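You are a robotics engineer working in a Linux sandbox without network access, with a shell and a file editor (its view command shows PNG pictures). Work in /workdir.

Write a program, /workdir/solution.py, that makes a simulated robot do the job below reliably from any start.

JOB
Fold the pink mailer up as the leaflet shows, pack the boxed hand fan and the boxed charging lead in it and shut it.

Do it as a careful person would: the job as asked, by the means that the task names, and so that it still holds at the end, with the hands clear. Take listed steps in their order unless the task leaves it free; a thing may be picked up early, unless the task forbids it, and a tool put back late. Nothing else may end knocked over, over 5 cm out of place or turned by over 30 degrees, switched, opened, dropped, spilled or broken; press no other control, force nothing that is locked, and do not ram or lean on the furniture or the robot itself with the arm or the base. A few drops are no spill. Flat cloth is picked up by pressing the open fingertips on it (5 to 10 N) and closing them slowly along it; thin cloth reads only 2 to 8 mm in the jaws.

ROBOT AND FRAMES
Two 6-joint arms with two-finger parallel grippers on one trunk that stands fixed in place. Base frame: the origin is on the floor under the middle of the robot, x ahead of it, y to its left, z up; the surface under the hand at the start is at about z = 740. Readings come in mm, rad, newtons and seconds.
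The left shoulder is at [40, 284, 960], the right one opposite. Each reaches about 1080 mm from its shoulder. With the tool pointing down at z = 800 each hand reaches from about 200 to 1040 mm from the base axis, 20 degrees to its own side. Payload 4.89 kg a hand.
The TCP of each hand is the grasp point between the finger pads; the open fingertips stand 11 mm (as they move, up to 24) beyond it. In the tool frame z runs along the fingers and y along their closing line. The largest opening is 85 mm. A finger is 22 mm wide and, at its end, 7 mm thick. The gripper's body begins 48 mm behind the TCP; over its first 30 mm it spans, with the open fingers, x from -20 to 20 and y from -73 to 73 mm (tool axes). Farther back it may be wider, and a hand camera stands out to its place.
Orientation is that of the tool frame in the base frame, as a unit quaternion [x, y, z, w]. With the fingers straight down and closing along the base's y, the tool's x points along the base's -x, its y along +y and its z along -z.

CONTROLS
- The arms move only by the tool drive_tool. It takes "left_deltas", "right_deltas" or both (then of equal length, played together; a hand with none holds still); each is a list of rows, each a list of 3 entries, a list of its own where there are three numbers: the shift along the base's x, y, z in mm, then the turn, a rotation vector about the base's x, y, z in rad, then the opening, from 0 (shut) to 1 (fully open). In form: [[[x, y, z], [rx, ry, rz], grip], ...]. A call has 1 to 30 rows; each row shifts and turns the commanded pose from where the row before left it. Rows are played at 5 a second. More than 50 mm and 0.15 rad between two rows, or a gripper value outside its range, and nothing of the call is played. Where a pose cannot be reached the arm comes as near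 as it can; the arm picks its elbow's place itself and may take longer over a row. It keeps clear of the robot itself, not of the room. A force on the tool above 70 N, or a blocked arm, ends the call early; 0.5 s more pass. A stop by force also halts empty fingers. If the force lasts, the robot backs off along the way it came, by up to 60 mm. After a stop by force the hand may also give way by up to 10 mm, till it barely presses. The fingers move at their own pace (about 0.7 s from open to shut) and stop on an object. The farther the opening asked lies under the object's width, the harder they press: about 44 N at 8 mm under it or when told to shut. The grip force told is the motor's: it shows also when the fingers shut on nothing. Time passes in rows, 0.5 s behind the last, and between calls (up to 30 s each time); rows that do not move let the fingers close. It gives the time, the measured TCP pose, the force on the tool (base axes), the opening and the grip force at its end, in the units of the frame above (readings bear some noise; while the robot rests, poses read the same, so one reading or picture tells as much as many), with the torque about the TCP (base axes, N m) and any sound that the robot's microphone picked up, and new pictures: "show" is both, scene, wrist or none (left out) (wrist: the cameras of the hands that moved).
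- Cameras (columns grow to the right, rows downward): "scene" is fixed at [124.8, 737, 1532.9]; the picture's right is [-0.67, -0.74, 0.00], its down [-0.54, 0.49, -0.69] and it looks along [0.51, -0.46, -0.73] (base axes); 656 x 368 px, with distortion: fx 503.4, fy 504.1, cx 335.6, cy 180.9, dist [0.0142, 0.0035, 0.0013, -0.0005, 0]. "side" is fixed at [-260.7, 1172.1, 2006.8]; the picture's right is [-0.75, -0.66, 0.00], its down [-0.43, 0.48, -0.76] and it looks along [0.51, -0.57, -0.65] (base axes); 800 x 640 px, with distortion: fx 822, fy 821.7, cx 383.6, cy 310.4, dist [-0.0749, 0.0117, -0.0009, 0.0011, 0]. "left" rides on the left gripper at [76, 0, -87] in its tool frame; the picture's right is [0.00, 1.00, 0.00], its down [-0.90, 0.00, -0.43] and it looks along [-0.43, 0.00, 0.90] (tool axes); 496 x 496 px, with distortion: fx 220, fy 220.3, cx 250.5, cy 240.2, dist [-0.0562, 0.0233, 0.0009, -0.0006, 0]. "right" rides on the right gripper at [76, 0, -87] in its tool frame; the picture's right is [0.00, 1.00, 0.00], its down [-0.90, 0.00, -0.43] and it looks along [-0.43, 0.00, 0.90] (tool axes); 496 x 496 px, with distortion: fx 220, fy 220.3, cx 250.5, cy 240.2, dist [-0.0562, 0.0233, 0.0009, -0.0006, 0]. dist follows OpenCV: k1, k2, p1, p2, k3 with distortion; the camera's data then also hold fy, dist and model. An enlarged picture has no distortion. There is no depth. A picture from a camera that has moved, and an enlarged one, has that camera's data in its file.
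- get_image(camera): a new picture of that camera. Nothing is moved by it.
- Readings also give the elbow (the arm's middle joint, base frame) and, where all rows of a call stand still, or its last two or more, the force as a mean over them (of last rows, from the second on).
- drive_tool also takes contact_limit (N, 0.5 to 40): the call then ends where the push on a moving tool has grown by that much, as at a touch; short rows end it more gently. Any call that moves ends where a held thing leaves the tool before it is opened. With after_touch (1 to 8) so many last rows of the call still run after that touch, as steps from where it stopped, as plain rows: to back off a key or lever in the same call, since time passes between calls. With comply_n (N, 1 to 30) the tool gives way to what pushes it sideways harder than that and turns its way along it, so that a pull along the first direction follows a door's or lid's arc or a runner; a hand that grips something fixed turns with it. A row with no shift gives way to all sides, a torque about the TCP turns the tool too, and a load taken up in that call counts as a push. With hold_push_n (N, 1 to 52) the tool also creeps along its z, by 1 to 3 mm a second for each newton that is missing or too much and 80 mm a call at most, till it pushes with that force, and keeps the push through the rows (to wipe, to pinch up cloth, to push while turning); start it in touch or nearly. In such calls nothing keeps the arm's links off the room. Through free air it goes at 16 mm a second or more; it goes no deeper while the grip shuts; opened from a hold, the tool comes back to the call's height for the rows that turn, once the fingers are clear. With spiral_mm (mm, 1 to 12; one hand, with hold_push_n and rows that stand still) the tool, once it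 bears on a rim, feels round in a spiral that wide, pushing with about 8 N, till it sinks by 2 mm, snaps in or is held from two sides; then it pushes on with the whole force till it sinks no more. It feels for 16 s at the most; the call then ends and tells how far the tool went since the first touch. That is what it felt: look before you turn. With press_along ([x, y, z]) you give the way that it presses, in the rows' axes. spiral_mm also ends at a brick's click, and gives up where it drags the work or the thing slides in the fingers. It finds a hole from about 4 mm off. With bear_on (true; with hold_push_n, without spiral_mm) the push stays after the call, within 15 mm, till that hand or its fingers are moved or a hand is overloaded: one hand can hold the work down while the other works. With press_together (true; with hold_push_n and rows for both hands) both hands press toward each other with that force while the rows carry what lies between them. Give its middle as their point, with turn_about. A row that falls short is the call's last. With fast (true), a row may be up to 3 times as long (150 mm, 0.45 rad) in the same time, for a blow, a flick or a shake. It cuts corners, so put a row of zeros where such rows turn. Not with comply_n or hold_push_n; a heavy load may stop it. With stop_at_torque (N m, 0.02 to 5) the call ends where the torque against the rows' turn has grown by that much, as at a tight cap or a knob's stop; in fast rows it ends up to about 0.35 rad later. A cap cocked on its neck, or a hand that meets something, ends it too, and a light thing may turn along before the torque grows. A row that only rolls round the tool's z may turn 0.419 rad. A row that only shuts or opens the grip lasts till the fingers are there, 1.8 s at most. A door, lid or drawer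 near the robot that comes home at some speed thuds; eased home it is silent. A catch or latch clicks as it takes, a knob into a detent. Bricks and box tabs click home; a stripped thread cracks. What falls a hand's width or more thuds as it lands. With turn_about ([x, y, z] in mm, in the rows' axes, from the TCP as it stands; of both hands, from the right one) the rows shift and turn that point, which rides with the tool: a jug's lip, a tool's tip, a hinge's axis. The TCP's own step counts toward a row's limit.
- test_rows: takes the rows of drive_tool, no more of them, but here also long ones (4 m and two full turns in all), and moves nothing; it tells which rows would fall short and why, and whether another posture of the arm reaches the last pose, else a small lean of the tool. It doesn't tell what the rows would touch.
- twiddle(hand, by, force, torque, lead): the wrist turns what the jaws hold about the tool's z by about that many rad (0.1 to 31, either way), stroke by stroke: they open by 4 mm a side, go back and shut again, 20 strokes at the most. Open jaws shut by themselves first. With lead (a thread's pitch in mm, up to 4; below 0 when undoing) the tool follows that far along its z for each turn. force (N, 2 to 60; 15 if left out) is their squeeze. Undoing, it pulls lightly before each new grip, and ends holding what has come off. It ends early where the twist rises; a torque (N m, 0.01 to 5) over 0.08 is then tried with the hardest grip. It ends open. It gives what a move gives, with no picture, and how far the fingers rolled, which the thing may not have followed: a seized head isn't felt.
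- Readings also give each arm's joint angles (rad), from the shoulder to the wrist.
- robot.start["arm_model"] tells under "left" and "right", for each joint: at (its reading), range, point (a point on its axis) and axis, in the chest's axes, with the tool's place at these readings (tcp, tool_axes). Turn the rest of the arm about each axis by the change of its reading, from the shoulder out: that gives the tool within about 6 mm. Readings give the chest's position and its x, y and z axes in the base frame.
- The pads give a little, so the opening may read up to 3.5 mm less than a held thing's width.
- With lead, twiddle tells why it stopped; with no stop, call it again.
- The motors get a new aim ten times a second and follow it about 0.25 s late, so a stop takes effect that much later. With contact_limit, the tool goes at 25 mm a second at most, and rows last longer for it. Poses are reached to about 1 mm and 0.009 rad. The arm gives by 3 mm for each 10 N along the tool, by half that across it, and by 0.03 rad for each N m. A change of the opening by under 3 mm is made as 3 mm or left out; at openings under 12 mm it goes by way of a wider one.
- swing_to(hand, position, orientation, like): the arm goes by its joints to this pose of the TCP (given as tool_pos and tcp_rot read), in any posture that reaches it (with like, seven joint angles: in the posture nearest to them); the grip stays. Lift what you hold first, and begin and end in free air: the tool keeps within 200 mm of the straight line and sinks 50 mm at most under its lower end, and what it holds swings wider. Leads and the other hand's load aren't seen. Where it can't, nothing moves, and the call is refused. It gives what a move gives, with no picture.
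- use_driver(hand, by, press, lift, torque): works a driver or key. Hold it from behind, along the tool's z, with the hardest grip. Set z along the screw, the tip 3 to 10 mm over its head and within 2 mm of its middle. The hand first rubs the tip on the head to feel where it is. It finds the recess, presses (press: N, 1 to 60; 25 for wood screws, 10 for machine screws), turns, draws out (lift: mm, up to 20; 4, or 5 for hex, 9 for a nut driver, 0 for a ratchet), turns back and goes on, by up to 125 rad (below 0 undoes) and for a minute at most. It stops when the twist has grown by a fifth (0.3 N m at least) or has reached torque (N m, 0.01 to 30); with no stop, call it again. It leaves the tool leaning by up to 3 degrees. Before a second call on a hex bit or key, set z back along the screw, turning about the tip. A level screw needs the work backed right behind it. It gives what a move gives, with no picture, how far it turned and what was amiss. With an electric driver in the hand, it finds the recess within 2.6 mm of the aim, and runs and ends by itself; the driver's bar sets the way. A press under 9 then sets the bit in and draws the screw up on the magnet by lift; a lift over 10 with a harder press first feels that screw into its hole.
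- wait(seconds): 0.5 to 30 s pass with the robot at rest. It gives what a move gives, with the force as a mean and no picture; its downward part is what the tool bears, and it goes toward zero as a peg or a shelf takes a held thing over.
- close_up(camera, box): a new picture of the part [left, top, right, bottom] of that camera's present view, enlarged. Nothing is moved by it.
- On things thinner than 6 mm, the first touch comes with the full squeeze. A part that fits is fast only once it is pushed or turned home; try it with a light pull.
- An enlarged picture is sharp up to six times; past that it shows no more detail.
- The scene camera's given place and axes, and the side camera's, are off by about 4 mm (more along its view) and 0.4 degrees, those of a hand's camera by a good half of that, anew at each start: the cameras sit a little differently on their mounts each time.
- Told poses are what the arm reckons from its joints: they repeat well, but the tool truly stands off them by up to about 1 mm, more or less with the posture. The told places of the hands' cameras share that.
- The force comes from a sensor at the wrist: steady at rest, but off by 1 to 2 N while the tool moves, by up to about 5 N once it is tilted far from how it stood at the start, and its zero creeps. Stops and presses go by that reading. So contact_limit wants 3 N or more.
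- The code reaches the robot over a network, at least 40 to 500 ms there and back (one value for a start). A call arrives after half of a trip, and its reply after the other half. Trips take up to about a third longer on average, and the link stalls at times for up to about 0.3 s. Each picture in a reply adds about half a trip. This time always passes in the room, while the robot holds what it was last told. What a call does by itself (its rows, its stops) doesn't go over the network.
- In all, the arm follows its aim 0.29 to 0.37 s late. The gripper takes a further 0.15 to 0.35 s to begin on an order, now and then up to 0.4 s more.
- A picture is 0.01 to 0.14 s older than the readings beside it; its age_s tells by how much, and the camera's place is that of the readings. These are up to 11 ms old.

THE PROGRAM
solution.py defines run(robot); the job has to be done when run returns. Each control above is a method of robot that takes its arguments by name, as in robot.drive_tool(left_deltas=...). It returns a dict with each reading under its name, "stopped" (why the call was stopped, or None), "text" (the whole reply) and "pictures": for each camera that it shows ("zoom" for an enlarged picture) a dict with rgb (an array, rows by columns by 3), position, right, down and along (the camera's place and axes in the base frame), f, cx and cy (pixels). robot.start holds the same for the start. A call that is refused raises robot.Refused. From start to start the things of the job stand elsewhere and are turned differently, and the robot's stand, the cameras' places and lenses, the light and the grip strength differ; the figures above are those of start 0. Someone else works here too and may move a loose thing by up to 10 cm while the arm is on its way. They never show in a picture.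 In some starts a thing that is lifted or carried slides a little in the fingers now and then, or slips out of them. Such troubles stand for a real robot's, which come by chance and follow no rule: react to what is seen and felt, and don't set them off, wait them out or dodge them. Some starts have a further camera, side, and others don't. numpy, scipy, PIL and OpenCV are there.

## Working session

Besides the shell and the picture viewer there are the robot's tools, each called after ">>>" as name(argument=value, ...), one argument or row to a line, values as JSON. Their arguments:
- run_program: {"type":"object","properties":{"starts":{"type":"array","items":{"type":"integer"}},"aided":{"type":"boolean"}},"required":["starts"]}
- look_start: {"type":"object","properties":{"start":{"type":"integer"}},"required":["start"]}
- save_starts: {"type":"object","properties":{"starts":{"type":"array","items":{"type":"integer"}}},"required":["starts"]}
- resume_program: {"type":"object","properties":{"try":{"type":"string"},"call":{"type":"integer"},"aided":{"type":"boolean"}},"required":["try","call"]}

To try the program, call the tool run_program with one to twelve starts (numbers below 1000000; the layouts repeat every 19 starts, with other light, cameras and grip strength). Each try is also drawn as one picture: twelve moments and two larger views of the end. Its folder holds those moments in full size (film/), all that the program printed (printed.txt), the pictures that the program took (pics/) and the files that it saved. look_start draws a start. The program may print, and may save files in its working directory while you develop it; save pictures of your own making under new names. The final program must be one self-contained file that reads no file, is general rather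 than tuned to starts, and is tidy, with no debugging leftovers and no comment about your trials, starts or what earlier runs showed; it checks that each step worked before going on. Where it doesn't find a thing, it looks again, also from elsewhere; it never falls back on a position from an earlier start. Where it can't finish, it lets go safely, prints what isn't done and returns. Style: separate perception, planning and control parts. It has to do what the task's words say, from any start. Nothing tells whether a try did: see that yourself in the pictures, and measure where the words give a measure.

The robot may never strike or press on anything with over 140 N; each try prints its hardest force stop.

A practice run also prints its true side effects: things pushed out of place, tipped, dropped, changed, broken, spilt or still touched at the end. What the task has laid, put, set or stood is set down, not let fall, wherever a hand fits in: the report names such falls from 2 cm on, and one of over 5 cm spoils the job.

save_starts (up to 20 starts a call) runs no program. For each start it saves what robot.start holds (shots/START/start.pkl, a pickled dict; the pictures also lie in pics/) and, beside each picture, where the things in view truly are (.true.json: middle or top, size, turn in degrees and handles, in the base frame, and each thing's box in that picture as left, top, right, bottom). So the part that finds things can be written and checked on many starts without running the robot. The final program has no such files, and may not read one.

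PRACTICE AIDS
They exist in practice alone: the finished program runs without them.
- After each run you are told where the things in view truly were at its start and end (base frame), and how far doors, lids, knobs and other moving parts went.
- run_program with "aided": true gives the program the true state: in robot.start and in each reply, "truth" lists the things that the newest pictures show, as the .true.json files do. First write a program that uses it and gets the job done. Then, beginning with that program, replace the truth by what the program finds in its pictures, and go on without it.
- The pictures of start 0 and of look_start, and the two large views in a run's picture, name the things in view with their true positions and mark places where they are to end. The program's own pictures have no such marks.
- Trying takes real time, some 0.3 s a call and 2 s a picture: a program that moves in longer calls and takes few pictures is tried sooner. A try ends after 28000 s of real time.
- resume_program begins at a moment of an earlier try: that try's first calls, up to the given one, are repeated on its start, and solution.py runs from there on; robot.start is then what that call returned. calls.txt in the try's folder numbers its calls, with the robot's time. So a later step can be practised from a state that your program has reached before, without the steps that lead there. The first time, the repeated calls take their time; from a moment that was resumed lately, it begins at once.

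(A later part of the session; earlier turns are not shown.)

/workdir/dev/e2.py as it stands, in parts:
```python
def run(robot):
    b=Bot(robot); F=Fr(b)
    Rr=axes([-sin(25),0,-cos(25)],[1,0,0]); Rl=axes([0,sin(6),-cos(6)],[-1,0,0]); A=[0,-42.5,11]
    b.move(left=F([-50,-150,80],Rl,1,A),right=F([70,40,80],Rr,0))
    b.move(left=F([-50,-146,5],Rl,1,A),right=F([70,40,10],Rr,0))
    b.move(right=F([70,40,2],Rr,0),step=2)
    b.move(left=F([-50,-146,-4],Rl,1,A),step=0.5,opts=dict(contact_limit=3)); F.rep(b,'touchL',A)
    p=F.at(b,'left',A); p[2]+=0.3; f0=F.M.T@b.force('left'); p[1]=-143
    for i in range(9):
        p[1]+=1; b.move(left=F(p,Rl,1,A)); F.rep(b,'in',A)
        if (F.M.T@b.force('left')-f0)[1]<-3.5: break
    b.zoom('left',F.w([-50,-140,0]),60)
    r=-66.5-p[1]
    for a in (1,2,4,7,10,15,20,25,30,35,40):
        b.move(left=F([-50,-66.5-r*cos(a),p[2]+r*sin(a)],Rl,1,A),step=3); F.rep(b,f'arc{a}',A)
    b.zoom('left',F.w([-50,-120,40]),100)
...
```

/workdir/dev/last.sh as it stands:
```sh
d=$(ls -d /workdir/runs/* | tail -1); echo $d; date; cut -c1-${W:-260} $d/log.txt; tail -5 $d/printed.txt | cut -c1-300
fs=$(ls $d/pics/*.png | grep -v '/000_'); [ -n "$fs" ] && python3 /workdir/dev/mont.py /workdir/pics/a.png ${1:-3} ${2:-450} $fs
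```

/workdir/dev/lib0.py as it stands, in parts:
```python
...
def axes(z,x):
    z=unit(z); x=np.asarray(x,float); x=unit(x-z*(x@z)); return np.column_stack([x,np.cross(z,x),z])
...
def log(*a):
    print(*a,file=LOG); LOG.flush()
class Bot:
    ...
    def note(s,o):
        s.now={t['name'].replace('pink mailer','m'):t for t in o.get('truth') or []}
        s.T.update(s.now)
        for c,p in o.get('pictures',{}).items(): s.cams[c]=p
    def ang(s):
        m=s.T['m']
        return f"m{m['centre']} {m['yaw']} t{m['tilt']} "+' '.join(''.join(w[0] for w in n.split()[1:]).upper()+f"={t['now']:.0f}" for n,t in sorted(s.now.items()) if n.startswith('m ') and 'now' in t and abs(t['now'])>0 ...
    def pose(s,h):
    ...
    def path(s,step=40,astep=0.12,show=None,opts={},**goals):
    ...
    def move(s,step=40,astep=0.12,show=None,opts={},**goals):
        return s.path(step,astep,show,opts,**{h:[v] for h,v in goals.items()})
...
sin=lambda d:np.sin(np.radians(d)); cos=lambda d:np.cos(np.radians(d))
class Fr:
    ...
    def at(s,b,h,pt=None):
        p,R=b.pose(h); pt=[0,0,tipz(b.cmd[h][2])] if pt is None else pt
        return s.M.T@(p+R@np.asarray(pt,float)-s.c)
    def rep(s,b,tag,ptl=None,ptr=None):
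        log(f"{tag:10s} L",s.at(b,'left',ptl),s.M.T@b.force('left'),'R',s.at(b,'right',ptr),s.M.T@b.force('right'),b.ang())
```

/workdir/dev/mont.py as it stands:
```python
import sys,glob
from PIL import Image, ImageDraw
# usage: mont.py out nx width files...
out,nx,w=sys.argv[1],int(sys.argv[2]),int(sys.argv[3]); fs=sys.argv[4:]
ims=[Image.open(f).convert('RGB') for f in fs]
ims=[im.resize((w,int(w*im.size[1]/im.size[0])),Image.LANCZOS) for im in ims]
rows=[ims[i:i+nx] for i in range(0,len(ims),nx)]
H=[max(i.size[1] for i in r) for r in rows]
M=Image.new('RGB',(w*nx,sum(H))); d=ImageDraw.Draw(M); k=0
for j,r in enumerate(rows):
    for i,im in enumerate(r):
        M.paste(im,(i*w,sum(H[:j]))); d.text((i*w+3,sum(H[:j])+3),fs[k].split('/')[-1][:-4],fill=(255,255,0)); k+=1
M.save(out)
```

>>> run_program(
  starts=[5],
  aided=true,
)

```text
start 5: the program ran to its end; ended at 62 s after 29 calls; force stops 0; side effects: mailer is still touched; picture: runs/006_start5/film.png
truly, at the start (base frame, mm): pink mailer middle [672.0, 166.0, 741.0], turned -92.0 degrees; boxed hand fan middle [630.0, -183.0, 758.0], turned 29.0 degrees; pink mailer inside top [676.0, 166.0, 743.0], turned -92.0 degrees; boxed charging lead middle [839.0, -143.0, 749.0], turned -35.0 degrees; pink mailer left front ear middle [574.0, 305.0, 741.0], turned to -0.0 degrees (shut 90.0, open 0.0); pink mailer left outer wall middle [677.0, 312.0, 741.0], turned to -0.0 degrees (shut 90.0, open 0.0); pink mailer left wall top middle [678.0, 353.0, 741.0], turned to 0.0 degrees (shut 90.0, open 0.0); pink mailer left inner wall middle [680.0, 393.0, 741.0], turned to 0.0 degrees (shut 90.0, open 0.0); electric cross screwdriver middle [663.0, -521.0, 899.0], turned 0.0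 degrees; pink mailer right inner wall middle [664.0, -61.0, 741.0], turned to 0.0 degrees (shut 90.0, open 0.0); cross screwdriver middle [748.0, -521.0, 841.0], turned 0.0 degrees; pink mailer right wall top middle [665.0, -21.0, 741.0], turned to 0.0 degrees (shut 90.0, open 0.0); pink mailer front wall middle [568.0, 170.0, 741.0], turned to 0.0 degrees (shut 90.0, open 0.0); way bar (green end pushed in: it drives in; red: o middle [663.0, -526.0, 848.0], slid to 5.0 (shut -5.0, open 5.0); pink mailer left back ear middle [779.0, 298.0, 741.0], turned to 0.0 degrees (shut 90.0, open 0.0); pink mailer right outer wall middle [667.0, 20.0, 741.0], turned to -0.0 degrees (shut 90.0, open 0.0)
truly, at the end (base frame, mm): pink mailer middle [675.0, 166.0, 741.0], turned -92.0 degrees; boxed hand fan middle [630.0, -183.0, 758.0], turned 29.0 degrees; pink mailer inside top [679.0, 166.0, 743.0], turned -92.0 degrees; boxed charging lead middle [839.0, -143.0, 749.0], turned -35.0 degrees; pink mailer right outer wall middle [670.0, 20.0, 741.0], turned to 0.0 degrees (shut 90.0, open 0.0); pink mailer right back ear middle [773.0, 27.0, 742.0], turned to 0.0 degrees (shut 90.0, open 0.0); pink mailer back wall middle [779.0, 162.0, 741.0], turned to 0.0 degrees (shut 90.0, open 0.0); pink mailer front wall middle [572.0, 170.0, 741.0], turned to 0.0 degrees (shut 90.0, open 0.0); pink mailer right wall top middle [668.0, -21.0, 741.0], turned to -0.0 degrees (shut 90.0, open 0.0); pink mailer left front ear middle [578.0, 305.0, 742.0], turned to -0.0 degrees (shut 90.0, open 0.0); pink mailer right front ear middle [567.0, 35.0, 741.0], turned to 0.0 degrees (shut 90.0, open 0.0); pink mailer right inner wall middle [666.0, -61.0, 741.0], turned to 0.0 degrees (shut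 90.0, open 0.0); pink mailer right lid wing middle [877.0, 32.0, 742.0], turned to 0.0 degrees (shut 90.0, open 0.0); pink mailer lid middle [882.0, 158.0, 741.0], turned to -0.0 degrees (shut 90.0, open 0.0); pink mailer left outer wall middle [681.0, 312.0, 741.0], turned to -0.0 degrees (shut 90.0, open 0.0); pink mailer left back ear middle [783.0, 297.0, 741.0], turned to 0.0 degrees (shut 90.0, open 0.0)
truly, parts that move: pink mailer left front ear turns from 90 (shut) to 0 (open) degrees: -0 at the start, -0 to -0 on the way, -0 at the end; pink mailer left outer wall turns from 90 (shut) to 0 (open) degrees: -0 at the start, -0 to -0 on the way, -0 at the end; pink mailer left wall top turns from 90 (shut) to 0 (open) degrees: 0 at the start, 0 to 0 on the way, -0 at the end; pink mailer left inner wall turns from 90 (shut) to 0 (open) degrees: 0 at the start, 0 to 0 on the way, 0 at the end; pink mailer right inner wall turns from 90 (shut) to 0 (open) degrees: 0 at the start, 0 to 0 on the way, 0 at the end; pink mailer right wall top turns from 90 (shut) to 0 (open) degrees: 0 at the start, 0 to 0 on the way, -0 at the end; pink mailer front wall turns from 90 (shut) to 0 (open) degrees: 0 at the start, 0 to 0 on the way, 0 at the end; way bar (green end pushed in: it drives in; red: o slides from -5 (shut) to 5 (open) mm: 5 at the start, 5 to 5 on the way, 5 at the end
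```

```bash
bash /workdir/dev/last.sh | sed 's/R \[.*\] m\[/m[/'
```

```text
/workdir/runs/006_start5
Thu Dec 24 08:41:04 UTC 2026
   ! {'stopped': "stopped in row 13 (left hand): touch's line, as far along as the tool got"}
touchL     L [ -50.  -146.     0.6] [-0.2  0.2 -0.2] m[672.0, 166.0, 741.0] -92.0 t0 
in         L [ -50.7 -141.9    0.6] [-0.2 -1.1 -0.2] m[672.0, 166.0, 741.0] -92.0 t0 
in         L [ -50.5 -140.9    0.7] [-0.1 -1.2 -0.2] m[672.0, 166.0, 741.0] -92.0 t0 
in         L [ -50.5 -140.1    0.9] [-0.8 -2.4  0.1] m[672.0, 166.0, 741.0] -92.0 t0 
in         L [ -50.5 -139.4    1. ] [-1.  -2.1 -0.2] m[673.0, 166.0, 741.0] -92.0 t0 
in         L [ -50.5 -137.8    1.1] [-0.  -1.9 -0.2] m[675.0, 166.0, 742.0] -92.0 t0 
in         L [ -50.1 -136.6    1.4] [-0.  -1.7  0.2] m[675.0, 166.0, 741.0] -92.0 t0 
in         L [ -50.3 -136.4    1.4] [ 1.  -2.3  2. ] m[675.0, 166.0, 742.0] -92.0 t0 
in         L [ -50.9 -135.8    2.5] [-0.1 -4.2  3.9] m[675.0, 166.0, 742.0] -92.0 t0 
arc1       L [ -50.7 -135.3    3.2] [-0.  -2.1  1. ] m[675.0, 166.0, 742.0] -92.0 t0 
arc2       L [ -50.7 -135.3    3.2] [-0.1 -0.6 -0.3] m[675.0, 166.0, 742.0] -92.0 t0 
arc4       L [ -50.7 -134.3    5.4] [-0.4 -0.8 -1.1] m[675.0, 166.0, 742.0] -92.0 t0 
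arc7       L [ -50.5 -134.3    9.1] [-0.9 -1.2 -0.8] m[675.0, 166.0, 741.0] -92.0 t0 
arc10      L [ -50.3 -133.3   12.5] [-0.9 -0.9 -0.6] m[675.0, 166.0, 741.0] -92.0 t0 
arc15      L [ -51.4 -132.6   18.5] [-0.3 -0.2 -1.2] m[675.0, 166.0, 741.0] -92.0 t0 
arc20      L [ -51.1 -130.2   24.2] [-0.3 -1.  -0.7] m[675.0, 166.0, 741.0] -92.0 t0 
arc25      L [ -50.9 -128.    29.6] [ 0.2 -0.7 -0.3] m[675.0, 166.0, 741.0] -92.0 t0 
arc30      L [ -50.6 -125.8   35. ] [-0.3 -0.5 -0.9] m[675.0, 166.0, 741.0] -92.0 t0 
arc35      L [ -51.2 -122.3   40.4] [-0.8 -1.1 -0.4] m[675.0, 166.0, 741.0] -92.0 t0 
arc40      L [ -50.8 -119.2   44.8] [-0.4 -0.7 -1.1] m[675.0, 166.0, 741.0] -92.0 t0 
free       L [ -50.8 -159.7   49.4] [-0.6 -0.4 -0.7] m[675.0, 166.0, 741.0] -92.0 t0 
pic        L [ -50.8 -159.7   49.4] [-0.6 -0.4 -0.7] m[675.0, 166.0, 741.0] -92.0 t0 
wait       L [ -50.5 -170.8   39.7] [-3.1 -3.4 -4.2] m[675.0, 166.0, 741.0] -92.0 t0 
```

```bash
bash /workdir/dev/last.sh | sed 's/L \[.*\] R/R/' | sed -n '4,14p;24,28p'
```

```text
touchL     R [70.2 39.7  7.2] [0.7 0.3 1. ] m[672.0, 166.0, 741.0] -92.0 t0 
in         R [70.2 39.7  7.3] [0.7 0.  1.3] m[672.0, 166.0, 741.0] -92.0 t0 
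in         R [70.2 39.7  7.3] [0.7 0.  1.1] m[672.0, 166.0, 741.0] -92.0 t0 
in         R [70.2 39.6  7.3] [0.9 0.3 1. ] m[672.0, 166.0, 741.0] -92.0 t0 
in         R [70.1 39.7  7.3] [0.8 0.1 1.1] m[673.0, 166.0, 741.0] -92.0 t0 
in         R [70.2 39.6  7.3] [ 1.1 -0.5  1.6] m[675.0, 166.0, 742.0] -92.0 t0 
in         R [70.2 39.6  7.3] [ 0.7 -0.3  1.1] m[675.0, 166.0, 741.0] -92.0 t0 
in         R [70.2 39.6  7.3] [ 0.7 -0.4  0.8] m[675.0, 166.0, 742.0] -92.0 t0 
in         R [70.2 39.6  7.3] [0.8 0.  0.8] m[675.0, 166.0, 742.0] -92.0 t0 
arc1       R [70.2 39.6  7.3] [ 0.8 -0.3  0.8] m[675.0, 166.0, 742.0] -92.0 t0 
arc2       R [70.2 39.6  7.3] [ 0.8 -0.4  0.8] m[675.0, 166.0, 742.0] -92.0 t0 
free       R [70.2 39.7  7.3] [0.8 0.4 0.6] m[675.0, 166.0, 741.0] -92.0 t0 
pic        R [70.2 39.7  7.3] [0.8 0.4 0.6] m[675.0, 166.0, 741.0] -92.0 t0 
wait       R [70.2 39.7  7.3] [ 0.7 -0.3  1.2] m[675.0, 166.0, 741.0] -92.0 t0 
```

View /workdir/pics/a.png

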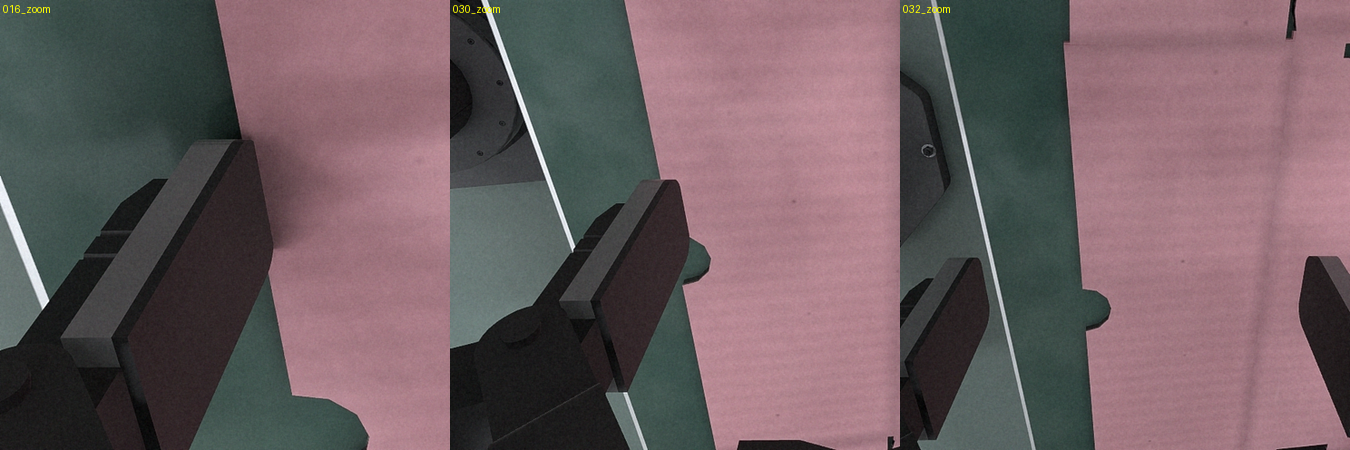

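```bash
cd /workdir/dev; python3 - <<'EOF'
s=open('e2.py').read()
s=s.replace("axes([0,sin(6),-cos(6)]","axes([0,sin(1),-cos(1)]")
s=s.replace("b.move(right=F([70,40,2],Rr,0),step=2)","b.path(right=[(None,None,None)]*6,opts=dict(hold_push_n=25,bear_on=True,press_along=[0,0,-1])); F.rep(b,'bear',A)")
s=s.replace("p[2]+=0.3;","p[2]-=0.1;").replace("F([70,40,","F([30,45,").replace("[-50,","[-30,")
s=s.replace("Rr=axes([-sin(25),0,-cos(25)]","Rr=axes([-sin(30),-0.2,-cos(30)]")
open('e2.py','w').write(s)
EOF
cat lib0.py e2.py > ../solution.py
```

```text
(no output)
```

>>> run_program(
  starts=[5],
  aided=true,
)

```text
start 5: the program ran to its end; ended at 64 s after 30 calls; force stops 0; side effects: mailer is still touched; picture: runs/007_start5/film.png
truly, at the start (base frame, mm): pink mailer middle [672.0, 166.0, 741.0], turned -92.0 degrees; boxed hand fan middle [630.0, -183.0, 758.0], turned 29.0 degrees; pink mailer inside top [676.0, 166.0, 743.0], turned -92.0 degrees; boxed charging lead middle [839.0, -143.0, 749.0], turned -35.0 degrees; pink mailer left front ear middle [574.0, 305.0, 741.0], turned to -0.0 degrees (shut 90.0, open 0.0); pink mailer left outer wall middle [677.0, 312.0, 741.0], turned to -0.0 degrees (shut 90.0, open 0.0); pink mailer left wall top middle [678.0, 353.0, 741.0], turned to 0.0 degrees (shut 90.0, open 0.0); pink mailer left inner wall middle [680.0, 393.0, 741.0], turned to 0.0 degrees (shut 90.0, open 0.0); electric cross screwdriver middle [663.0, -521.0, 899.0], turned 0.0 degrees; pink mailer right inner wall middle [664.0, -61.0, 741.0], turned to 0.0 degrees (shut 90.0, open 0.0); cross screwdriver middle [748.0, -521.0, 841.0], turned 0.0 degrees; pink mailer right wall top middle [665.0, -21.0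, 741.0], turned to 0.0 degrees (shut 90.0, open 0.0); pink mailer front wall middle [568.0, 170.0, 741.0], turned to 0.0 degrees (shut 90.0, open 0.0); way bar (green end pushed in: it drives in; red: o middle [663.0, -526.0, 848.0], slid to 5.0 (shut -5.0, open 5.0); pink mailer left back ear middle [779.0, 298.0, 741.0], turned to 0.0 degrees (shut 90.0, open 0.0); pink mailer right outer wall middle [667.0, 20.0, 741.0], turned to -0.0 degrees (shut 90.0, open 0.0)
truly, at the end (base frame, mm): pink mailer middle [672.0, 166.0, 741.0], turned -92.0 degrees; boxed hand fan middle [630.0, -183.0, 758.0], turned 29.0 degrees; pink mailer inside top [676.0, 166.0, 743.0], turned -92.0 degrees; boxed charging lead middle [839.0, -143.0, 749.0], turned -35.0 degrees; pink mailer back wall middle [777.0, 163.0, 741.0], turned to 0.0 degrees (shut 90.0, open 0.0); pink mailer front wall middle [569.0, 170.0, 742.0], turned to -0.0 degrees (shut 90.0, open 0.0); pink mailer right back ear middle [770.0, 28.0, 742.0], turned to 0.0 degrees (shut 90.0, open 0.0); pink mailer right outer wall middle [667.0, 20.0, 742.0], turned to 0.0 degrees (shut 90.0, open 0.0); pink mailer left front ear middle [574.0, 305.0, 742.0], turned to -0.0 degrees (shut 90.0, open 0.0); pink mailer right wall top middle [666.0, -20.0, 742.0], turned to -0.0 degrees (shut 90.0, open 0.0); pink mailer lid middle [879.0, 159.0, 742.0], turned to -0.0 degrees (shut 90.0, open 0.0); pink mailer right lid wing middle [875.0, 34.0, 741.0], turned to 0.0 degrees (shut 90.0, open 0.0); pink mailer right front ear middle [565.0, 35.0, 741.0], turned to 0.0 degrees (shut 90.0, open 0.0); pink mailer left back ear middle [780.0, 298.0, 742.0], turned to 0.0 degrees (shut 90.0, open 0.0); pink mailer right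 inner wall middle [664.0, -61.0, 742.0], turned to -0.0 degrees (shut 90.0, open 0.0); pink mailer left outer wall middle [677.0, 312.0, 742.0], turned to 0.0 degrees (shut 90.0, open 0.0)
truly, parts that move: pink mailer left front ear turns from 90 (shut) to 0 (open) degrees: -0 at the start, -0 to -0 on the way, -0 at the end; pink mailer left outer wall turns from 90 (shut) to 0 (open) degrees: -0 at the start, -0 to -0 on the way, 0 at the end; pink mailer left wall top turns from 90 (shut) to 0 (open) degrees: 0 at the start, 0 to 0 on the way, -0 at the end; pink mailer left inner wall turns from 90 (shut) to 0 (open) degrees: 0 at the start, 0 to 0 on the way, 0 at the end; pink mailer right inner wall turns from 90 (shut) to 0 (open) degrees: 0 at the start, 0 to 0 on the way, -0 at the end; pink mailer right wall top turns from 90 (shut) to 0 (open) degrees: 0 at the start, 0 to 0 on the way, -0 at the end; pink mailer front wall turns from 90 (shut) to 0 (open) degrees: 0 at the start, 0 to 0 on the way, -0 at the end; way bar (green end pushed in: it drives in; red: o slides from -5 (shut) to 5 (open) mm: 5 at the start, 5 to 5 on the way, 5 at the end
```

```bash
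bash /workdir/dev/last.sh | sed 's/R \[[^]]*\]/R/'
```

```text
/workdir/runs/007_start5
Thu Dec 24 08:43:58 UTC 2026
bear       L [ -28.9 -146.6    5.3] [-0.3 -0.  -0.2] R [ 3.5 -6.8 24.6] m[672.0, 166.0, 741.0] -92.0 t0 
   ! {'stopped': "stopped in row 12 (left hand): touch's line, as far along as the tool got"}
touchL     L [ -28.8 -146.8    1.9] [ 0.1 -0.8  1.9] R [ 3.6 -6.4 24.2] m[672.0, 166.0, 741.0] -92.0 t0 
in         L [ -29.7 -142.5    1.6] [ 0.3 -1.6  1.3] R [ 3.3 -6.4 24.5] m[672.0, 166.0, 741.0] -92.0 t0 
in         L [ -29.2 -140.9    1.8] [-0.3 -0.2 -0.2] R [ 3.  -6.2 24.5] m[672.0, 166.0, 741.0] -92.0 t0 
in         L [ -29.  -140.6    1.9] [-0.5 -1.   1.1] R [ 3.2 -6.5 24.1] m[672.0, 166.0, 741.0] -92.0 t0 
in         L [ -29.2 -138.9    2.7] [-0.5 -2.7  3.6] R [ 3.2 -6.4 24.2] m[672.0, 166.0, 741.0] -92.0 t0 
in         L [ -29.3 -138.1    3.1] [ 0.6 -3.1  4.6] R [ 3.  -5.9 23.9] m[672.0, 166.0, 741.0] -92.0 t0 
in         L [ -29.2 -138.     3. ] [-1.1 -2.2  3.8] R [ 3.1 -6.1 24. ] m[672.0, 166.0, 741.0] -92.0 t0 
in         L [ -29.3 -135.8    3.1] [-0.5 -3.1  3.9] R [ 2.9 -5.7 23.5] m[672.0, 166.0, 741.0] -92.0 t0 
in         L [ -29.2 -135.8    2.9] [-0.6 -2.8  3.9] R [ 3.2 -6.  23.9] m[672.0, 166.0, 741.0] -92.0 t0 
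in         L [ -29.7 -134.6    2.9] [ 0.4 -3.2  4.5] R [ 3.  -6.  24.1] m[672.0, 166.0, 741.0] -92.0 t0 
arc1       L [ -30.6 -133.5    3.2] [ 0.2 -1.3  1.4] R [ 3.3 -6.3 24.4] m[672.0, 166.0, 741.0] -92.0 t0 
arc2       L [ -30.6 -133.8    3.3] [-0.4 -0.8 -0.3] R [ 3.  -6.  23.8] m[672.0, 166.0, 741.0] -92.0 t0 
arc4       L [ -30.6 -133.     6. ] [ 0.2 -0.3 -0.2] R [ 2.8 -6.1 23.6] m[672.0, 166.0, 741.0] -92.0 t0 
arc7       L [ -30.8 -133.2    9.7] [-0.2  0.1 -0.7] R [ 2.6 -5.6 23.6] m[672.0, 166.0, 741.0] -92.0 t0 
arc10      L [ -31.1 -132.6   12.8] [-0.2  0.3 -0.9] R [ 2.7 -6.  23.9] m[672.0, 166.0, 741.0] -92.0 t0 
arc15      L [ -30.6 -131.3   19.4] [-0.1 -0.5  0. ] R [ 3.  -6.  24.4] m[672.0, 166.0, 741.0] -92.0 t0 
arc20      L [ -31.2 -129.4   24.9] [-0.1  0.3 -0.3] R [ 2.7 -5.7 24. ] m[672.0, 166.0, 741.0] -92.0 t0 
arc25      L [ -30.5 -127.2   29.9] [-0.5 -0.3 -0.5] R [ 2.8 -5.8 24.1] m[672.0, 166.0, 741.0] -92.0 t0 
arc30      L [ -31.5 -124.5   35. ] [-0.3 -0.7 -0.2] R [ 3.1 -6.3 23.9] m[672.0, 166.0, 741.0] -92.0 t0 
arc35      L [ -30.5 -121.9   40.3] [-0.3 -0.5 -0.8] R [ 2.8 -5.8 23.8] m[672.0, 166.0, 741.0] -92.0 t0 
arc40      L [ -31.1 -117.2   44.2] [ 0.1 -0.4 -0.5] R [ 2.7 -5.8 23.9] m[672.0, 166.0, 741.0] -92.0 t0 
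free       L [ -31.1 -158.9   48.8] [-0.3  0.2 -0.1] R [ 2.8 -5.7 23.7] m[672.0, 166.0, 741.0] -92.0 t0 
pic        L [ -31.1 -158.9   48.8] [-0.3  0.2 -0.1] R [ 2.8 -5.7 23.7] m[672.0, 166.0, 741.0] -92.0 t0 
wait       L [ -30.2 -169.1   39.2] [-3.1 -3.  -4.5] R [ 2.3 -4.7 23.9] m[672.0, 166.0, 741.0] -92.0 t0 
```

```bash
cd /workdir/dev; cat > e2.py <<'EOF'
def run(robot):
    b=Bot(robot); F=Fr(b)
    Rr=axes([-sin(30),-0.2,-cos(30)],[1,0,0])
    b.move(right=F([30,45,80],Rr,0))
    b.move(right=F([30,45,10],Rr,0))
    b.path(right=[(None,None,None)]*6,opts=dict(hold_push_n=25,bear_on=True,press_along=[0,0,-1]))
    for name,Rl,g,A in (('open3',axes([0,sin(3),-cos(3)],[-1,0,0]),1,[0,-42.5,11]),
                      ('shut0',axes([0,0,-1],[-1,0,0]),0,[0,7,24]),
                      ('shut-10',axes([0,sin(-10),-cos(10)],[-1,0,0]),0,[0,7,24]),
                      ('narrow',axes([0,0,-1],[0,-1,0]),0,[-11,0,24])):
        log(name)
        b.move(left=F([-40,-150,40],Rl,g,A)); b.move(left=F([-40,-145,4],Rl,g,A),step=8)
        b.move(left=F([-40,-145,-4],Rl,g,A),step=0.5,opts=dict(contact_limit=3)); F.rep(b,'touchL',A)
        p=F.at(b,'left',A); p[2]-=0.7
        for y in (-141.5,-140.5,-139.5,-138.5,-137.5):
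            p[1]=y; b.move(left=F(p,Rl,g,A)); F.rep(b,'in',A)
        r=-66.5-p[1]
        for a in (1,2,4,10,20):
            b.move(left=F([-40,-66.5-r*cos(a),p[2]+r*sin(a)],Rl,g,A),step=2); F.rep(b,f'arc{a}',A)
        b.move(left=F([-40,-160,30],Rl,g,A)); F.rep(b,'free',A)
EOF
cat lib0.py e2.py > ../solution.py
```

```text
(no output)
```

>>> run_program(
  starts=[5],
  aided=true,
)

```text
start 5: the program ran to its end; ended at 92 s after 59 calls; force stops 0; side effects: mailer is still touched; picture: runs/008_start5/film.png
truly, at the start (base frame, mm): pink mailer middle [672.0, 166.0, 741.0], turned -92.0 degrees; boxed hand fan middle [630.0, -183.0, 758.0], turned 29.0 degrees; pink mailer inside top [676.0, 166.0, 743.0], turned -92.0 degrees; boxed charging lead middle [839.0, -143.0, 749.0], turned -35.0 degrees; pink mailer left front ear middle [574.0, 305.0, 741.0], turned to -0.0 degrees (shut 90.0, open 0.0); pink mailer left outer wall middle [677.0, 312.0, 741.0], turned to -0.0 degrees (shut 90.0, open 0.0); pink mailer left wall top middle [678.0, 353.0, 741.0], turned to 0.0 degrees (shut 90.0, open 0.0); pink mailer left inner wall middle [680.0, 393.0, 741.0], turned to 0.0 degrees (shut 90.0, open 0.0); electric cross screwdriver middle [663.0, -521.0, 899.0], turned 0.0 degrees; pink mailer right inner wall middle [664.0, -61.0, 741.0], turned to 0.0 degrees (shut 90.0, open 0.0); cross screwdriver middle [748.0, -521.0, 841.0], turned 0.0 degrees; pink mailer right wall top middle [665.0, -21.0, 741.0], turned to 0.0 degrees (shut 90.0, open 0.0); pink mailer front wall middle [568.0, 170.0, 741.0], turned to 0.0 degrees (shut 90.0, open 0.0); way bar (green end pushed in: it drives in; red: o middle [663.0, -526.0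, 848.0], slid to 5.0 (shut -5.0, open 5.0); pink mailer left back ear middle [779.0, 298.0, 741.0], turned to 0.0 degrees (shut 90.0, open 0.0); pink mailer right outer wall middle [667.0, 20.0, 741.0], turned to -0.0 degrees (shut 90.0, open 0.0)
truly, at the end (base frame, mm): pink mailer middle [674.0, 167.0, 741.0], turned -92.0 degrees; boxed hand fan middle [630.0, -183.0, 758.0], turned 29.0 degrees; pink mailer inside top [678.0, 167.0, 743.0], turned -92.0 degrees; boxed charging lead middle [839.0, -143.0, 749.0], turned -35.0 degrees; pink mailer back wall middle [778.0, 162.0, 741.0], turned to 0.0 degrees (shut 90.0, open 0.0); pink mailer front wall middle [570.0, 171.0, 742.0], turned to 0.5 degrees (shut 90.0, open 0.0); pink mailer right back ear middle [771.0, 27.0, 742.0], turned to 0.0 degrees (shut 90.0, open 0.0); pink mailer right outer wall middle [668.0, 21.0, 742.0], turned to 0.0 degrees (shut 90.0, open 0.0); pink mailer left front ear middle [577.0, 306.0, 742.0], turned to -0.0 degrees (shut 90.0, open 0.0); pink mailer right wall top middle [666.0, -20.0, 742.0], turned to -0.0 degrees (shut 90.0, open 0.0); pink mailer lid middle [880.0, 158.0, 742.0], turned to -0.0 degrees (shut 90.0, open 0.0); pink mailer right lid wing middle [875.0, 33.0, 742.0], turned to 0.0 degrees (shut 90.0, open 0.0); pink mailer right front ear middle [565.0, 36.0, 742.0], turned to 0.0 degrees (shut 90.0, open 0.0); pink mailer left back ear middle [782.0, 297.0, 742.0], turned to 0.0 degrees (shut 90.0, open 0.0); pink mailer right inner wall middle [664.0, -60.0, 742.0], turned to -0.0 degrees (shut 90.0, open 0.0); pink mailer left outer wall middle [680.0, 313.0, 742.0], turned to 0.1 degrees (shut 90.0, open 0.0)
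truly, parts that move: pink mailer left front ear turns from 90 (shut) to 0 (open) degrees: -0 at the start, -0 to -0 on the way, -0 at the end; pink mailer left outer wall turns from 90 (shut) to 0 (open) degrees: -0 at the start, -0 to 0.1 on the way, 0.1 at the end; pink mailer left wall top turns from 90 (shut) to 0 (open) degrees: 0 at the start, 0 to 0 on the way, -0 at the end; pink mailer left inner wall turns from 90 (shut) to 0 (open) degrees: 0 at the start, 0 to 0 on the way, 0 at the end; pink mailer right inner wall turns from 90 (shut) to 0 (open) degrees: 0 at the start, 0 to 0 on the way, -0 at the end; pink mailer right wall top turns from 90 (shut) to 0 (open) degrees: 0 at the start, 0 to 0 on the way, -0 at the end; pink mailer front wall turns from 90 (shut) to 0 (open) degrees: 0 at the start, 0 to 14.9 on the way, 0.5 at the end; way bar (green end pushed in: it drives in; red: o slides from -5 (shut) to 5 (open) mm: 5 at the start, 5 to 5 on the way, 5 at the end
```

```bash
bash /workdir/dev/last.sh | sed 's/R \[.*\] m\[/m[/' | grep -v "touch's"
```

```text
/workdir/runs/008_start5
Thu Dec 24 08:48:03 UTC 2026
open3
touchL     L [ -40.2 -145.6    0.3] [-1.1 -1.3  1. ] m[672.0, 166.0, 741.0] -92.0 t0 
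in         L [ -40.9 -141.8    0.4] [-0.8 -1.9  1.9] m[672.0, 166.0, 741.0] -92.0 t0 
in         L [ -40.6 -140.6    0.3] [-0.6 -2.   2. ] m[672.0, 166.0, 741.0] -92.0 t0 
in         L [ -40.5 -140.4    0.2] [ 1.3 -5.1  2.5] m[672.0, 166.0, 741.0] -92.0 t0 
in         L [ -40.5 -140.4    0.2] [ 1.2 -5.1  2.3] m[672.0, 166.0, 741.0] -92.0 t0 
in         L [ -40.5 -140.2    0.3] [ 1.  -8.5  3.1] m[672.0, 166.0, 741.0] -92.0 t0 
arc1       L [ -40.8 -140.1    0.3] [ 0.7 -8.   1.2] m[672.0, 166.0, 741.0] -92.0 t0 
arc2       L [ -41.  -140.1    0.8] [-1.9 -8.  -0.4] m[672.0, 166.0, 741.0] -92.0 t0 FW=0
arc4       L [ -41.  -139.8    3.4] [-1.6 -7.4 -0.9] m[672.0, 166.0, 741.0] -92.0 t0 FW=2
arc10      L [ -41.1 -139.1    9.9] [-2.6 -8.9 -2. ] m[672.0, 166.0, 741.0] -92.0 t0 FW=7
arc20      L [ -41.8 -135.9   21.5] [-2.6 -8.8 -2.2] m[673.0, 167.0, 742.0] -92.0 t0 BW=0 FW=15 LOW=0
free       L [ -40.7 -159.3   29.6] [-0.8  0.3 -0.4] m[673.0, 167.0, 741.0] -92.0 t0 FW=0 LOW=0
shut0
touchL     L [ -40.6 -145.4    0.5] [ 0.  -0.6  0.8] m[673.0, 167.0, 741.0] -92.0 t0 FW=0 LOW=0
in         L [ -41.2 -141.3    0.4] [-0.3 -1.4  2.2] m[673.0, 167.0, 741.0] -92.0 t0 FW=0 LOW=0
in         L [ -40.9 -140.2    0.3] [-0.1 -1.3  2.5] m[673.0, 167.0, 741.0] -92.0 t0 FW=0 LOW=0
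in         L [ -40.8 -139.8    0.3] [-0.4 -1.5  2.2] m[673.0, 167.0, 741.0] -92.0 t0 FW=0 LOW=0
in         L [ -41.1 -138.4    0.4] [-0.4 -2.4  2.3] m[673.0, 167.0, 741.0] -92.0 t0 LOW=0
in         L [ -41.  -138.1    0.4] [-1.1 -4.7  2.9] m[673.0, 167.0, 741.0] -92.0 t0 LOW=0
arc1       L [ -41.  -138.     0.4] [-1.1 -4.3  0.9] m[673.0, 167.0, 741.0] -92.0 t0 LOW=0
arc2       L [ -40.8 -137.7    1. ] [-1.4 -4.6 -0.1] m[673.0, 167.0, 741.0] -92.0 t0 FW=1 LOW=0
arc4       L [ -41.1 -137.6    3.8] [-1.2 -4.2 -0.9] m[673.0, 167.0, 741.0] -92.0 t0 FW=3 LOW=0
arc10      L [ -40.8 -137.3   10.4] [-1.1 -3.7 -1.1] m[673.0, 167.0, 741.0] -92.0 t0 FW=7 LOW=0
arc20      L [ -40.4 -132.6   23.3] [-0.2 -0.5 -0.4] m[673.0, 167.0, 741.0] -92.0 t0 LOW=0
free       L [ -40.3 -159.    28.8] [ 0.1 -0.3  0.1] m[673.0, 167.0, 741.0] -92.0 t0 LOW=0
shut-10
touchL     L [ -40.8 -143.6   -0.1] [0.7 0.9 1. ] m[674.0, 167.0, 741.0] -92.0 t0 LOW=0
in         L [ -41.  -140.8   -0.3] [0.4 1.6 1.9] m[674.0, 167.0, 741.0] -92.0 t0 LOW=0
in         L [ -41.  -140.7   -0.3] [-0.1 -1.   2.8] m[674.0, 167.0, 741.0] -92.0 t0 LOW=0
in         L [ -40.6 -138.8   -0.3] [0.6 0.  2.9] m[674.0, 167.0, 741.0] -92.0 t0 LOW=0
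in         L [ -40.8 -138.7   -0.3] [ 2.6 -1.4  3.2] m[674.0, 167.0, 741.0] -92.0 t0 LOW=0
in         L [ -40.7 -138.4   -0.4] [ 0.  -4.   3.8] m[674.0, 167.0, 741.0] -92.0 t0 LOW=0
arc1       L [ -40.8 -138.4   -0.5] [-0.2 -3.8  1.4] m[674.0, 167.0, 741.0] -92.0 t0 LOW=0
arc2       L [ -40.7 -138.3    0.3] [-0.3 -4.   0.3] m[674.0, 167.0, 741.0] -92.0 t0 FW=0 LOW=0
arc4       L [ -40.8 -138.     2.5] [ 0.3 -3.3 -0.3] m[674.0, 167.0, 741.0] -92.0 t0 FW=2 LOW=0
arc10      L [ -40.4 -135.7   11.2] [0.7 0.9 0.5] m[674.0, 167.0, 741.0] -92.0 t0 FW=0 LOW=0
arc20      L [ -40.  -132.7   23.2] [1.2 1.1 0.6] m[674.0, 167.0, 741.0] -92.0 t0 FW=0 LOW=0
free       L [ -40.7 -159.    29.6] [1.3 1.2 1. ] m[674.0, 167.0, 741.0] -92.0 t0 FW=0 LOW=0
narrow
touchL     L [ -40.1 -144.3    0.2] [-1.1 -0.3  2. ] m[674.0, 167.0, 741.0] -92.0 t0 FW=0 LOW=0
in         L [ -40.8 -141.6    0.3] [ 0.2 -0.6  2.1] m[674.0, 167.0, 741.0] -92.0 t0 FW=0 LOW=0
in         L [ -40.6 -141.1    0.3] [-0.9 -2.2  2.3] m[674.0, 167.0, 741.0] -92.0 t0 FW=0 LOW=0
in         L [ -40.1 -139.6    0.1] [-0.9 -1.1  2.1] m[674.0, 167.0, 741.0] -92.0 t0 FW=0 LOW=0
in         L [ -40.5 -139.2    0.4] [-0.9 -2.2  3.2] m[674.0, 167.0, 741.0] -92.0 t0 LOW=0
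in         L [ -40.5 -139.2    0.5] [-2.1 -5.3  3.2] m[674.0, 167.0, 741.0] -92.0 t0 LOW=0
arc1       L [ -40.5 -139.1    0.5] [-1.6 -4.8  0.8] m[674.0, 167.0, 741.0] -92.0 t0 FW=0 LOW=0
arc2       L [ -40.4 -139.1    1. ] [-1.4 -3.9 -0.3] m[674.0, 167.0, 741.0] -92.0 t0 FW=0 LOW=0
arc4       L [ -40.7 -138.9    3.1] [-1.3 -3.3 -0.8] m[674.0, 167.0, 741.0] -92.0 t0 FW=2 LOW=0
arc10      L [ -40.4 -137.3   11.3] [ 0.6 -0.5 -0.4] m[674.0, 167.0, 741.0] -92.0 t0 FW=0 LOW=0
arc20      L [ -40.6 -133.    23.5] [ 0.  -0.3  0.2] m[674.0, 167.0, 741.0] -92.0 t0 FW=0 LOW=0
free       L [ -40.8 -159.9   29.7] [ 0.2 -0.4  0. ] m[674.0, 167.0, 741.0] -92.0 t0 FW=0 LOW=0
```

```bash
cd /workdir/dev; sed -i "s/abs(t\['now'\])>0)/abs(t['now'])>=0.6)/" lib0.py; cat > e2.py <<'EOF'
def run(robot):
    b=Bot(robot); F=Fr(b)
    Rr=axes([-sin(30),0,-cos(30)],[1,0,0])
    b.move(right=F([50,40,80],Rr,0))
    b.move(right=F([50,40,10],Rr,0))
    b.path(right=[(None,None,None)]*6,opts=dict(hold_push_n=25,bear_on=True,press_along=[0,0,-1]))
    RL=lambda t:axes([0,sin(t),-cos(t)],[-1,0,0]); g=1; A=[0,-42.5,11]; Rl=RL(3); X=-45
    b.move(left=F([X,-150,40],Rl,g,A)); b.move(left=F([X,-145,4],Rl,g,A),step=8)
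    b.move(left=F([X,-145,-4],Rl,g,A),step=0.5,opts=dict(contact_limit=3))
    p=F.at(b,'left',A); p[2]-=0.7; p[1]=-137.5
    b.move(left=F(p,Rl,g,A),step=1.5); F.rep(b,'in',A)
    r=71
    b.path(left=[F([X,-66.5-r*cos(a),p[2]+r*sin(a)],RL(t),g,A) for a,t in ((2,3),(5,4),(8,8),(11,14),(14,20),(17,27),(20,35))],step=2); F.rep(b,'lifted',A)
    P=lambda a,r=60:F([X,-66.5-r*cos(a)-1.5*sin(a),1.5+r*sin(a)-1.5*cos(a)],RL(35),1,A)
    b.path(left=[P(24,69),P(28,65),P(32,60)],step=2); F.rep(b,'under',A)
    a0=30
    for top in (45,70,90,90,110,130,150,165):
        for a in np.linspace(a0,top,3)[1:]:
            b.path(left=[P(q) for q in np.linspace(a-(top-a0)/2,a,6)]); F.rep(b,f'push{a:.0f}',A)
        a0=max(8,top-75)
        b.path(left=[P(a) for a in np.linspace(top,a0,10)]); F.rep(b,f'back{a0}',A)
    b.last=robot.wait(seconds=25); b.note(b.last); F.rep(b,'wait',A)
EOF
cat lib0.py e2.py > ../solution.py
```

```text
(no output)
```

>>> run_program(
  starts=[5],
  aided=true,
)

```text
start 5: the program ran to its end; ended at 109 s after 34 calls; force stops 0; side effects: mailer is still touched; picture: runs/009_start5/film.png
truly, at the start (base frame, mm): pink mailer middle [672.0, 166.0, 741.0], turned -92.0 degrees; boxed hand fan middle [630.0, -183.0, 758.0], turned 29.0 degrees; pink mailer inside top [676.0, 166.0, 743.0], turned -92.0 degrees; boxed charging lead middle [839.0, -143.0, 749.0], turned -35.0 degrees; pink mailer left front ear middle [574.0, 305.0, 741.0], turned to -0.0 degrees (shut 90.0, open 0.0); pink mailer left outer wall middle [677.0, 312.0, 741.0], turned to -0.0 degrees (shut 90.0, open 0.0); pink mailer left wall top middle [678.0, 353.0, 741.0], turned to 0.0 degrees (shut 90.0, open 0.0); pink mailer left inner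 wall middle [680.0, 393.0, 741.0], turned to 0.0 degrees (shut 90.0, open 0.0); electric cross screwdriver middle [663.0, -521.0, 899.0], turned 0.0 degrees; pink mailer right inner wall middle [664.0, -61.0, 741.0], turned to 0.0 degrees (shut 90.0, open 0.0); cross screwdriver middle [748.0, -521.0, 841.0], turned 0.0 degrees; pink mailer right wall top middle [665.0, -21.0, 741.0], turned to 0.0 degrees (shut 90.0, open 0.0); pink mailer front wall middle [568.0, 170.0, 741.0], turned to 0.0 degrees (shut 90.0, open 0.0); way bar (green end pushed in: it drives in; red: o middle [663.0, -526.0, 848.0], slid to 5.0 (shut -5.0, open 5.0); pink mailer left back ear middle [779.0, 298.0, 741.0], turned to 0.0 degrees (shut 90.0, open 0.0); pink mailer right outer wall middle [667.0, 20.0, 741.0], turned to -0.0 degrees (shut 90.0, open 0.0)
truly, at the end (base frame, mm): pink mailer middle [674.0, 167.0, 741.0], turned -92.0 degrees; boxed hand fan middle [630.0, -183.0, 758.0], turned 29.0 degrees; pink mailer inside top [678.0, 166.0, 743.0], turned -92.0 degrees; boxed charging lead middle [839.0, -143.0, 749.0], turned -35.0 degrees; pink mailer back wall middle [778.0, 162.0, 741.0], turned to 0.0 degrees (shut 90.0, open 0.0); pink mailer right outer wall middle [667.0, 21.0, 742.0], turned to 0.0 degrees (shut 90.0, open 0.0); pink mailer right back ear middle [770.0, 27.0, 742.0], turned to 0.0 degrees (shut 90.0, open 0.0); pink mailer front wall middle [570.0, 171.0, 742.0], turned to -0.0 degrees (shut 90.0, open 0.0); pink mailer right wall top middle [666.0, -20.0, 742.0], turned to -0.0 degrees (shut 90.0, open 0.0); pink mailer left outer wall middle [680.0, 313.0, 742.0], turned to 0.0 degrees (shut 90.0, open 0.0); pink mailer left front ear middle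 [577.0, 306.0, 742.0], turned to -0.0 degrees (shut 90.0, open 0.0); pink mailer right front ear middle [565.0, 36.0, 741.0], turned to 0.0 degrees (shut 90.0, open 0.0); pink mailer right inner wall middle [664.0, -60.0, 742.0], turned to -0.0 degrees (shut 90.0, open 0.0); pink mailer left wall top middle [681.0, 353.0, 742.0], turned to -0.0 degrees (shut 90.0, open 0.0); pink mailer lid middle [880.0, 158.0, 742.0], turned to -0.0 degrees (shut 90.0, open 0.0); pink mailer right lid wing middle [875.0, 33.0, 741.0], turned to 0.0 degrees (shut 90.0, open 0.0)
truly, parts that move: pink mailer left front ear turns from 90 (shut) to 0 (open) degrees: -0 at the start, -0 to -0 on the way, -0 at the end; pink mailer left outer wall turns from 90 (shut) to 0 (open) degrees: -0 at the start, -0 to 0.1 on the way, 0 at the end; pink mailer left wall top turns from 90 (shut) to 0 (open) degrees: 0 at the start, 0 to 0 on the way, -0 at the end; pink mailer left inner wall turns from 90 (shut) to 0 (open) degrees: 0 at the start, 0 to 0 on the way, 0 at the end; pink mailer right inner wall turns from 90 (shut) to 0 (open) degrees: 0 at the start, 0 to 0 on the way, -0 at the end; pink mailer right wall top turns from 90 (shut) to 0 (open) degrees: 0 at the start, 0 to 0 on the way, -0 at the end; pink mailer front wall turns from 90 (shut) to 0 (open) degrees: 0 at the start, 0 to 0 on the way, -0 at the end; way bar (green end pushed in: it drives in; red: o slides from -5 (shut) to 5 (open) mm: 5 at the start, 5 to 5 on the way, 5 at the end
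```

```bash
bash /workdir/dev/last.sh | sed 's/R \[.*\] m\[/m[/' | grep -v "touch's"
```

```text
/workdir/runs/009_start5
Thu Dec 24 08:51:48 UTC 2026
in         L [ -44.8 -140.4    0.2] [ -2.5 -10.3   3.1] m[672.0, 166.0, 741.0] -92.0 t0 
lifted     L [ -44.4 -131.8   23.9] [-2.7 -2.8 -3.6] m[673.0, 167.0, 741.0] -92.0 t0 
under      L [ -44.8 -117.2   32.3] [-1.9 -3.2 -3.2] m[673.0, 167.0, 741.0] -92.0 t0 
push38     L [ -44.5 -114.1   36.8] [-2.6 -3.2 -3.6] m[673.0, 167.0, 741.0] -92.0 t0 
push45     L [ -44.9 -109.3   42.5] [-2.6 -3.2 -4.3] m[673.0, 167.0, 741.0] -92.0 t0 
back8      L [ -45.3 -124.9    8.5] [-2.9 -2.7 -3.6] m[673.0, 167.0, 741.0] -92.0 t0 
push39     L [ -45.4 -113.    37.9] [-2.7 -2.8 -4.6] m[673.0, 167.0, 741.0] -92.0 t0 
push70     L [-45.1 -87.8  57.6] [-2.6 -3.  -3.5] m[673.0, 167.0, 741.0] -92.0 t0 
back8      L [ -45.5 -125.     8.2] [-3.  -3.1 -3. ] m[673.0, 167.0, 741.0] -92.0 t0 
push49     L [ -45.  -105.8   46. ] [-2.2 -3.  -3.6] m[673.0, 167.0, 741.0] -92.0 t0 
push90     L [-44.9 -67.4  61.3] [-2.3 -2.8 -3.4] m[673.0, 167.0, 741.0] -92.0 t0 
back15     L [ -45.1 -124.    14.9] [-2.5 -3.4 -3.1] m[673.0, 167.0, 741.0] -92.0 t0 
push52     L [ -45.3 -103.3   47.8] [-2.7 -3.6 -3.8] m[673.0, 167.0, 741.0] -92.0 t0 
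push90     L [-45.3 -67.2  61.5] [-2.8 -3.4 -3.9] m[673.0, 167.0, 741.0] -92.0 t0 
back15     L [ -45.4 -124.1   14.9] [-2.4 -3.1 -3.3] m[673.0, 167.0, 741.0] -92.0 t0 
push62     L [-45.3 -94.6  53.7] [-2.4 -3.2 -3.8] m[673.0, 167.0, 741.0] -92.0 t0 
push110    L [-45.  -46.6  57.9] [-2.8 -3.4 -4. ] m[673.0, 167.0, 741.0] -92.0 t0 
back35     L [ -45.3 -116.1   33.7] [-2.1 -2.9 -3.6] m[673.0, 167.0, 741.0] -92.0 t0 
push82     L [-45.2 -75.5  60.7] [-2.4 -3.  -3.9] m[673.0, 167.0, 741.0] -92.0 t0 
push130    L [-44.9 -28.6  48.1] [-2.7 -3.5 -3.5] m[673.0, 167.0, 741.0] -92.0 t0 
back55     L [ -45.  -101.2   49.9] [-2.6 -2.9 -4. ] m[673.0, 167.0, 741.0] -92.0 t0 
push102    L [-45.8 -54.   60.6] [-2.7 -3.8 -3.7] m[673.0, 167.0, 741.0] -92.0 t0 
push150    L [-46.  -14.   33.1] [-2.1 -2.7 -3.3] m[673.0, 167.0, 741.0] -92.0 t0 
back75     L [-45.2 -81.9  58.4] [-2.2 -2.5 -3.5] m[673.0, 167.0, 741.0] -92.0 t0 
push120    L [-45.4 -36.1  53.5] [-2.7 -3.4 -3.3] m[673.0, 167.0, 741.0] -92.0 t0 
push165    L [-45.5  -7.6  18.3] [-2.8 -2.9 -3.4] m[673.0, 167.0, 741.0] -92.0 t0 
back90     L [-45.9 -66.7  61.6] [-2.9 -2.8 -3.9] m[673.0, 167.0, 741.0] -92.0 t0 
wait       L [-45.5 -66.5  61.2] [-2.5 -2.6 -3.6] m[674.0, 167.0, 741.0] -92.0 t0 
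```

```bash
cd /workdir/dev; cat > e2.py <<'EOF'
def run(robot):
    b=Bot(robot); F=Fr(b)
    Rr=axes([-sin(30),0,-cos(30)],[1,0,0])
    b.move(right=F([40,40,80],Rr,0))
    b.move(right=F([40,40,10],Rr,0))
    b.path(right=[(None,None,None)]*6,opts=dict(hold_push_n=40,bear_on=True,press_along=[0,0,-1]))
    RL=lambda t:axes([0,sin(t),-cos(t)],[-1,0,0]); g=1; A=[0,-42.5,11]; Rl=RL(3); X=-35
    fw=lambda:b.T['m front wall']['now']
    for top in (15,25,35,45,55):
        F=Fr(b)
        b.path(left=[F([X,-150,40],Rl,g,A),F([X,-145,10],Rl,g,A),F([X,-145,3],Rl,g,A),F([X,-145,-0.5],Rl,g,A),F([X,-142,-0.5],Rl,g,A),F([X,-140,-0.5],Rl,g,A),F([X,-137.5,-0.5],Rl,g,A)]); F.rep(b,'in',A)
        r=71
        b.path(left=[F([X,-66.5-r*cos(a)-1.5*sin(a),1.5+r*sin(a)-1.5*cos(a)],Rl,g,A) for a in range(5,top+1,5)]); F.rep(b,f'lifted{top}',A)
        b.move(left=F([X,-150,50],Rl,g,A)); F.rep(b,'free',A)
        if fw()>7: break
    else: return
    P=lambda a,r=60:F([X,-66.5-r*cos(a)-1.5*sin(a),1.5+r*sin(a)-1.5*cos(a)],RL(45),1,A)
    b.path(left=[F([X,-160,40],RL(45),1,A),P(10,85),P(5,85),P(6,75),P(10,70),P(20,65),P(30,60)]); F.rep(b,'under',A)
    a0=30
    for top in (45,70,90,90,110,130,150,165):
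        b.path(left=[P(q) for q in np.linspace(a0,top,10)]+[P(top)]*3); F.rep(b,f'push{top:.0f}',A)
        a0=max(8,top-75)
        b.path(left=[P(a) for a in np.linspace(top,a0,10)]+[P(a0)]*3); F.rep(b,f'back{a0}',A)
    b.last=robot.wait(seconds=15); b.note(b.last); F.rep(b,'wait',A)
EOF
cat lib0.py e2.py > ../solution.py
```

```text
(no output)
```

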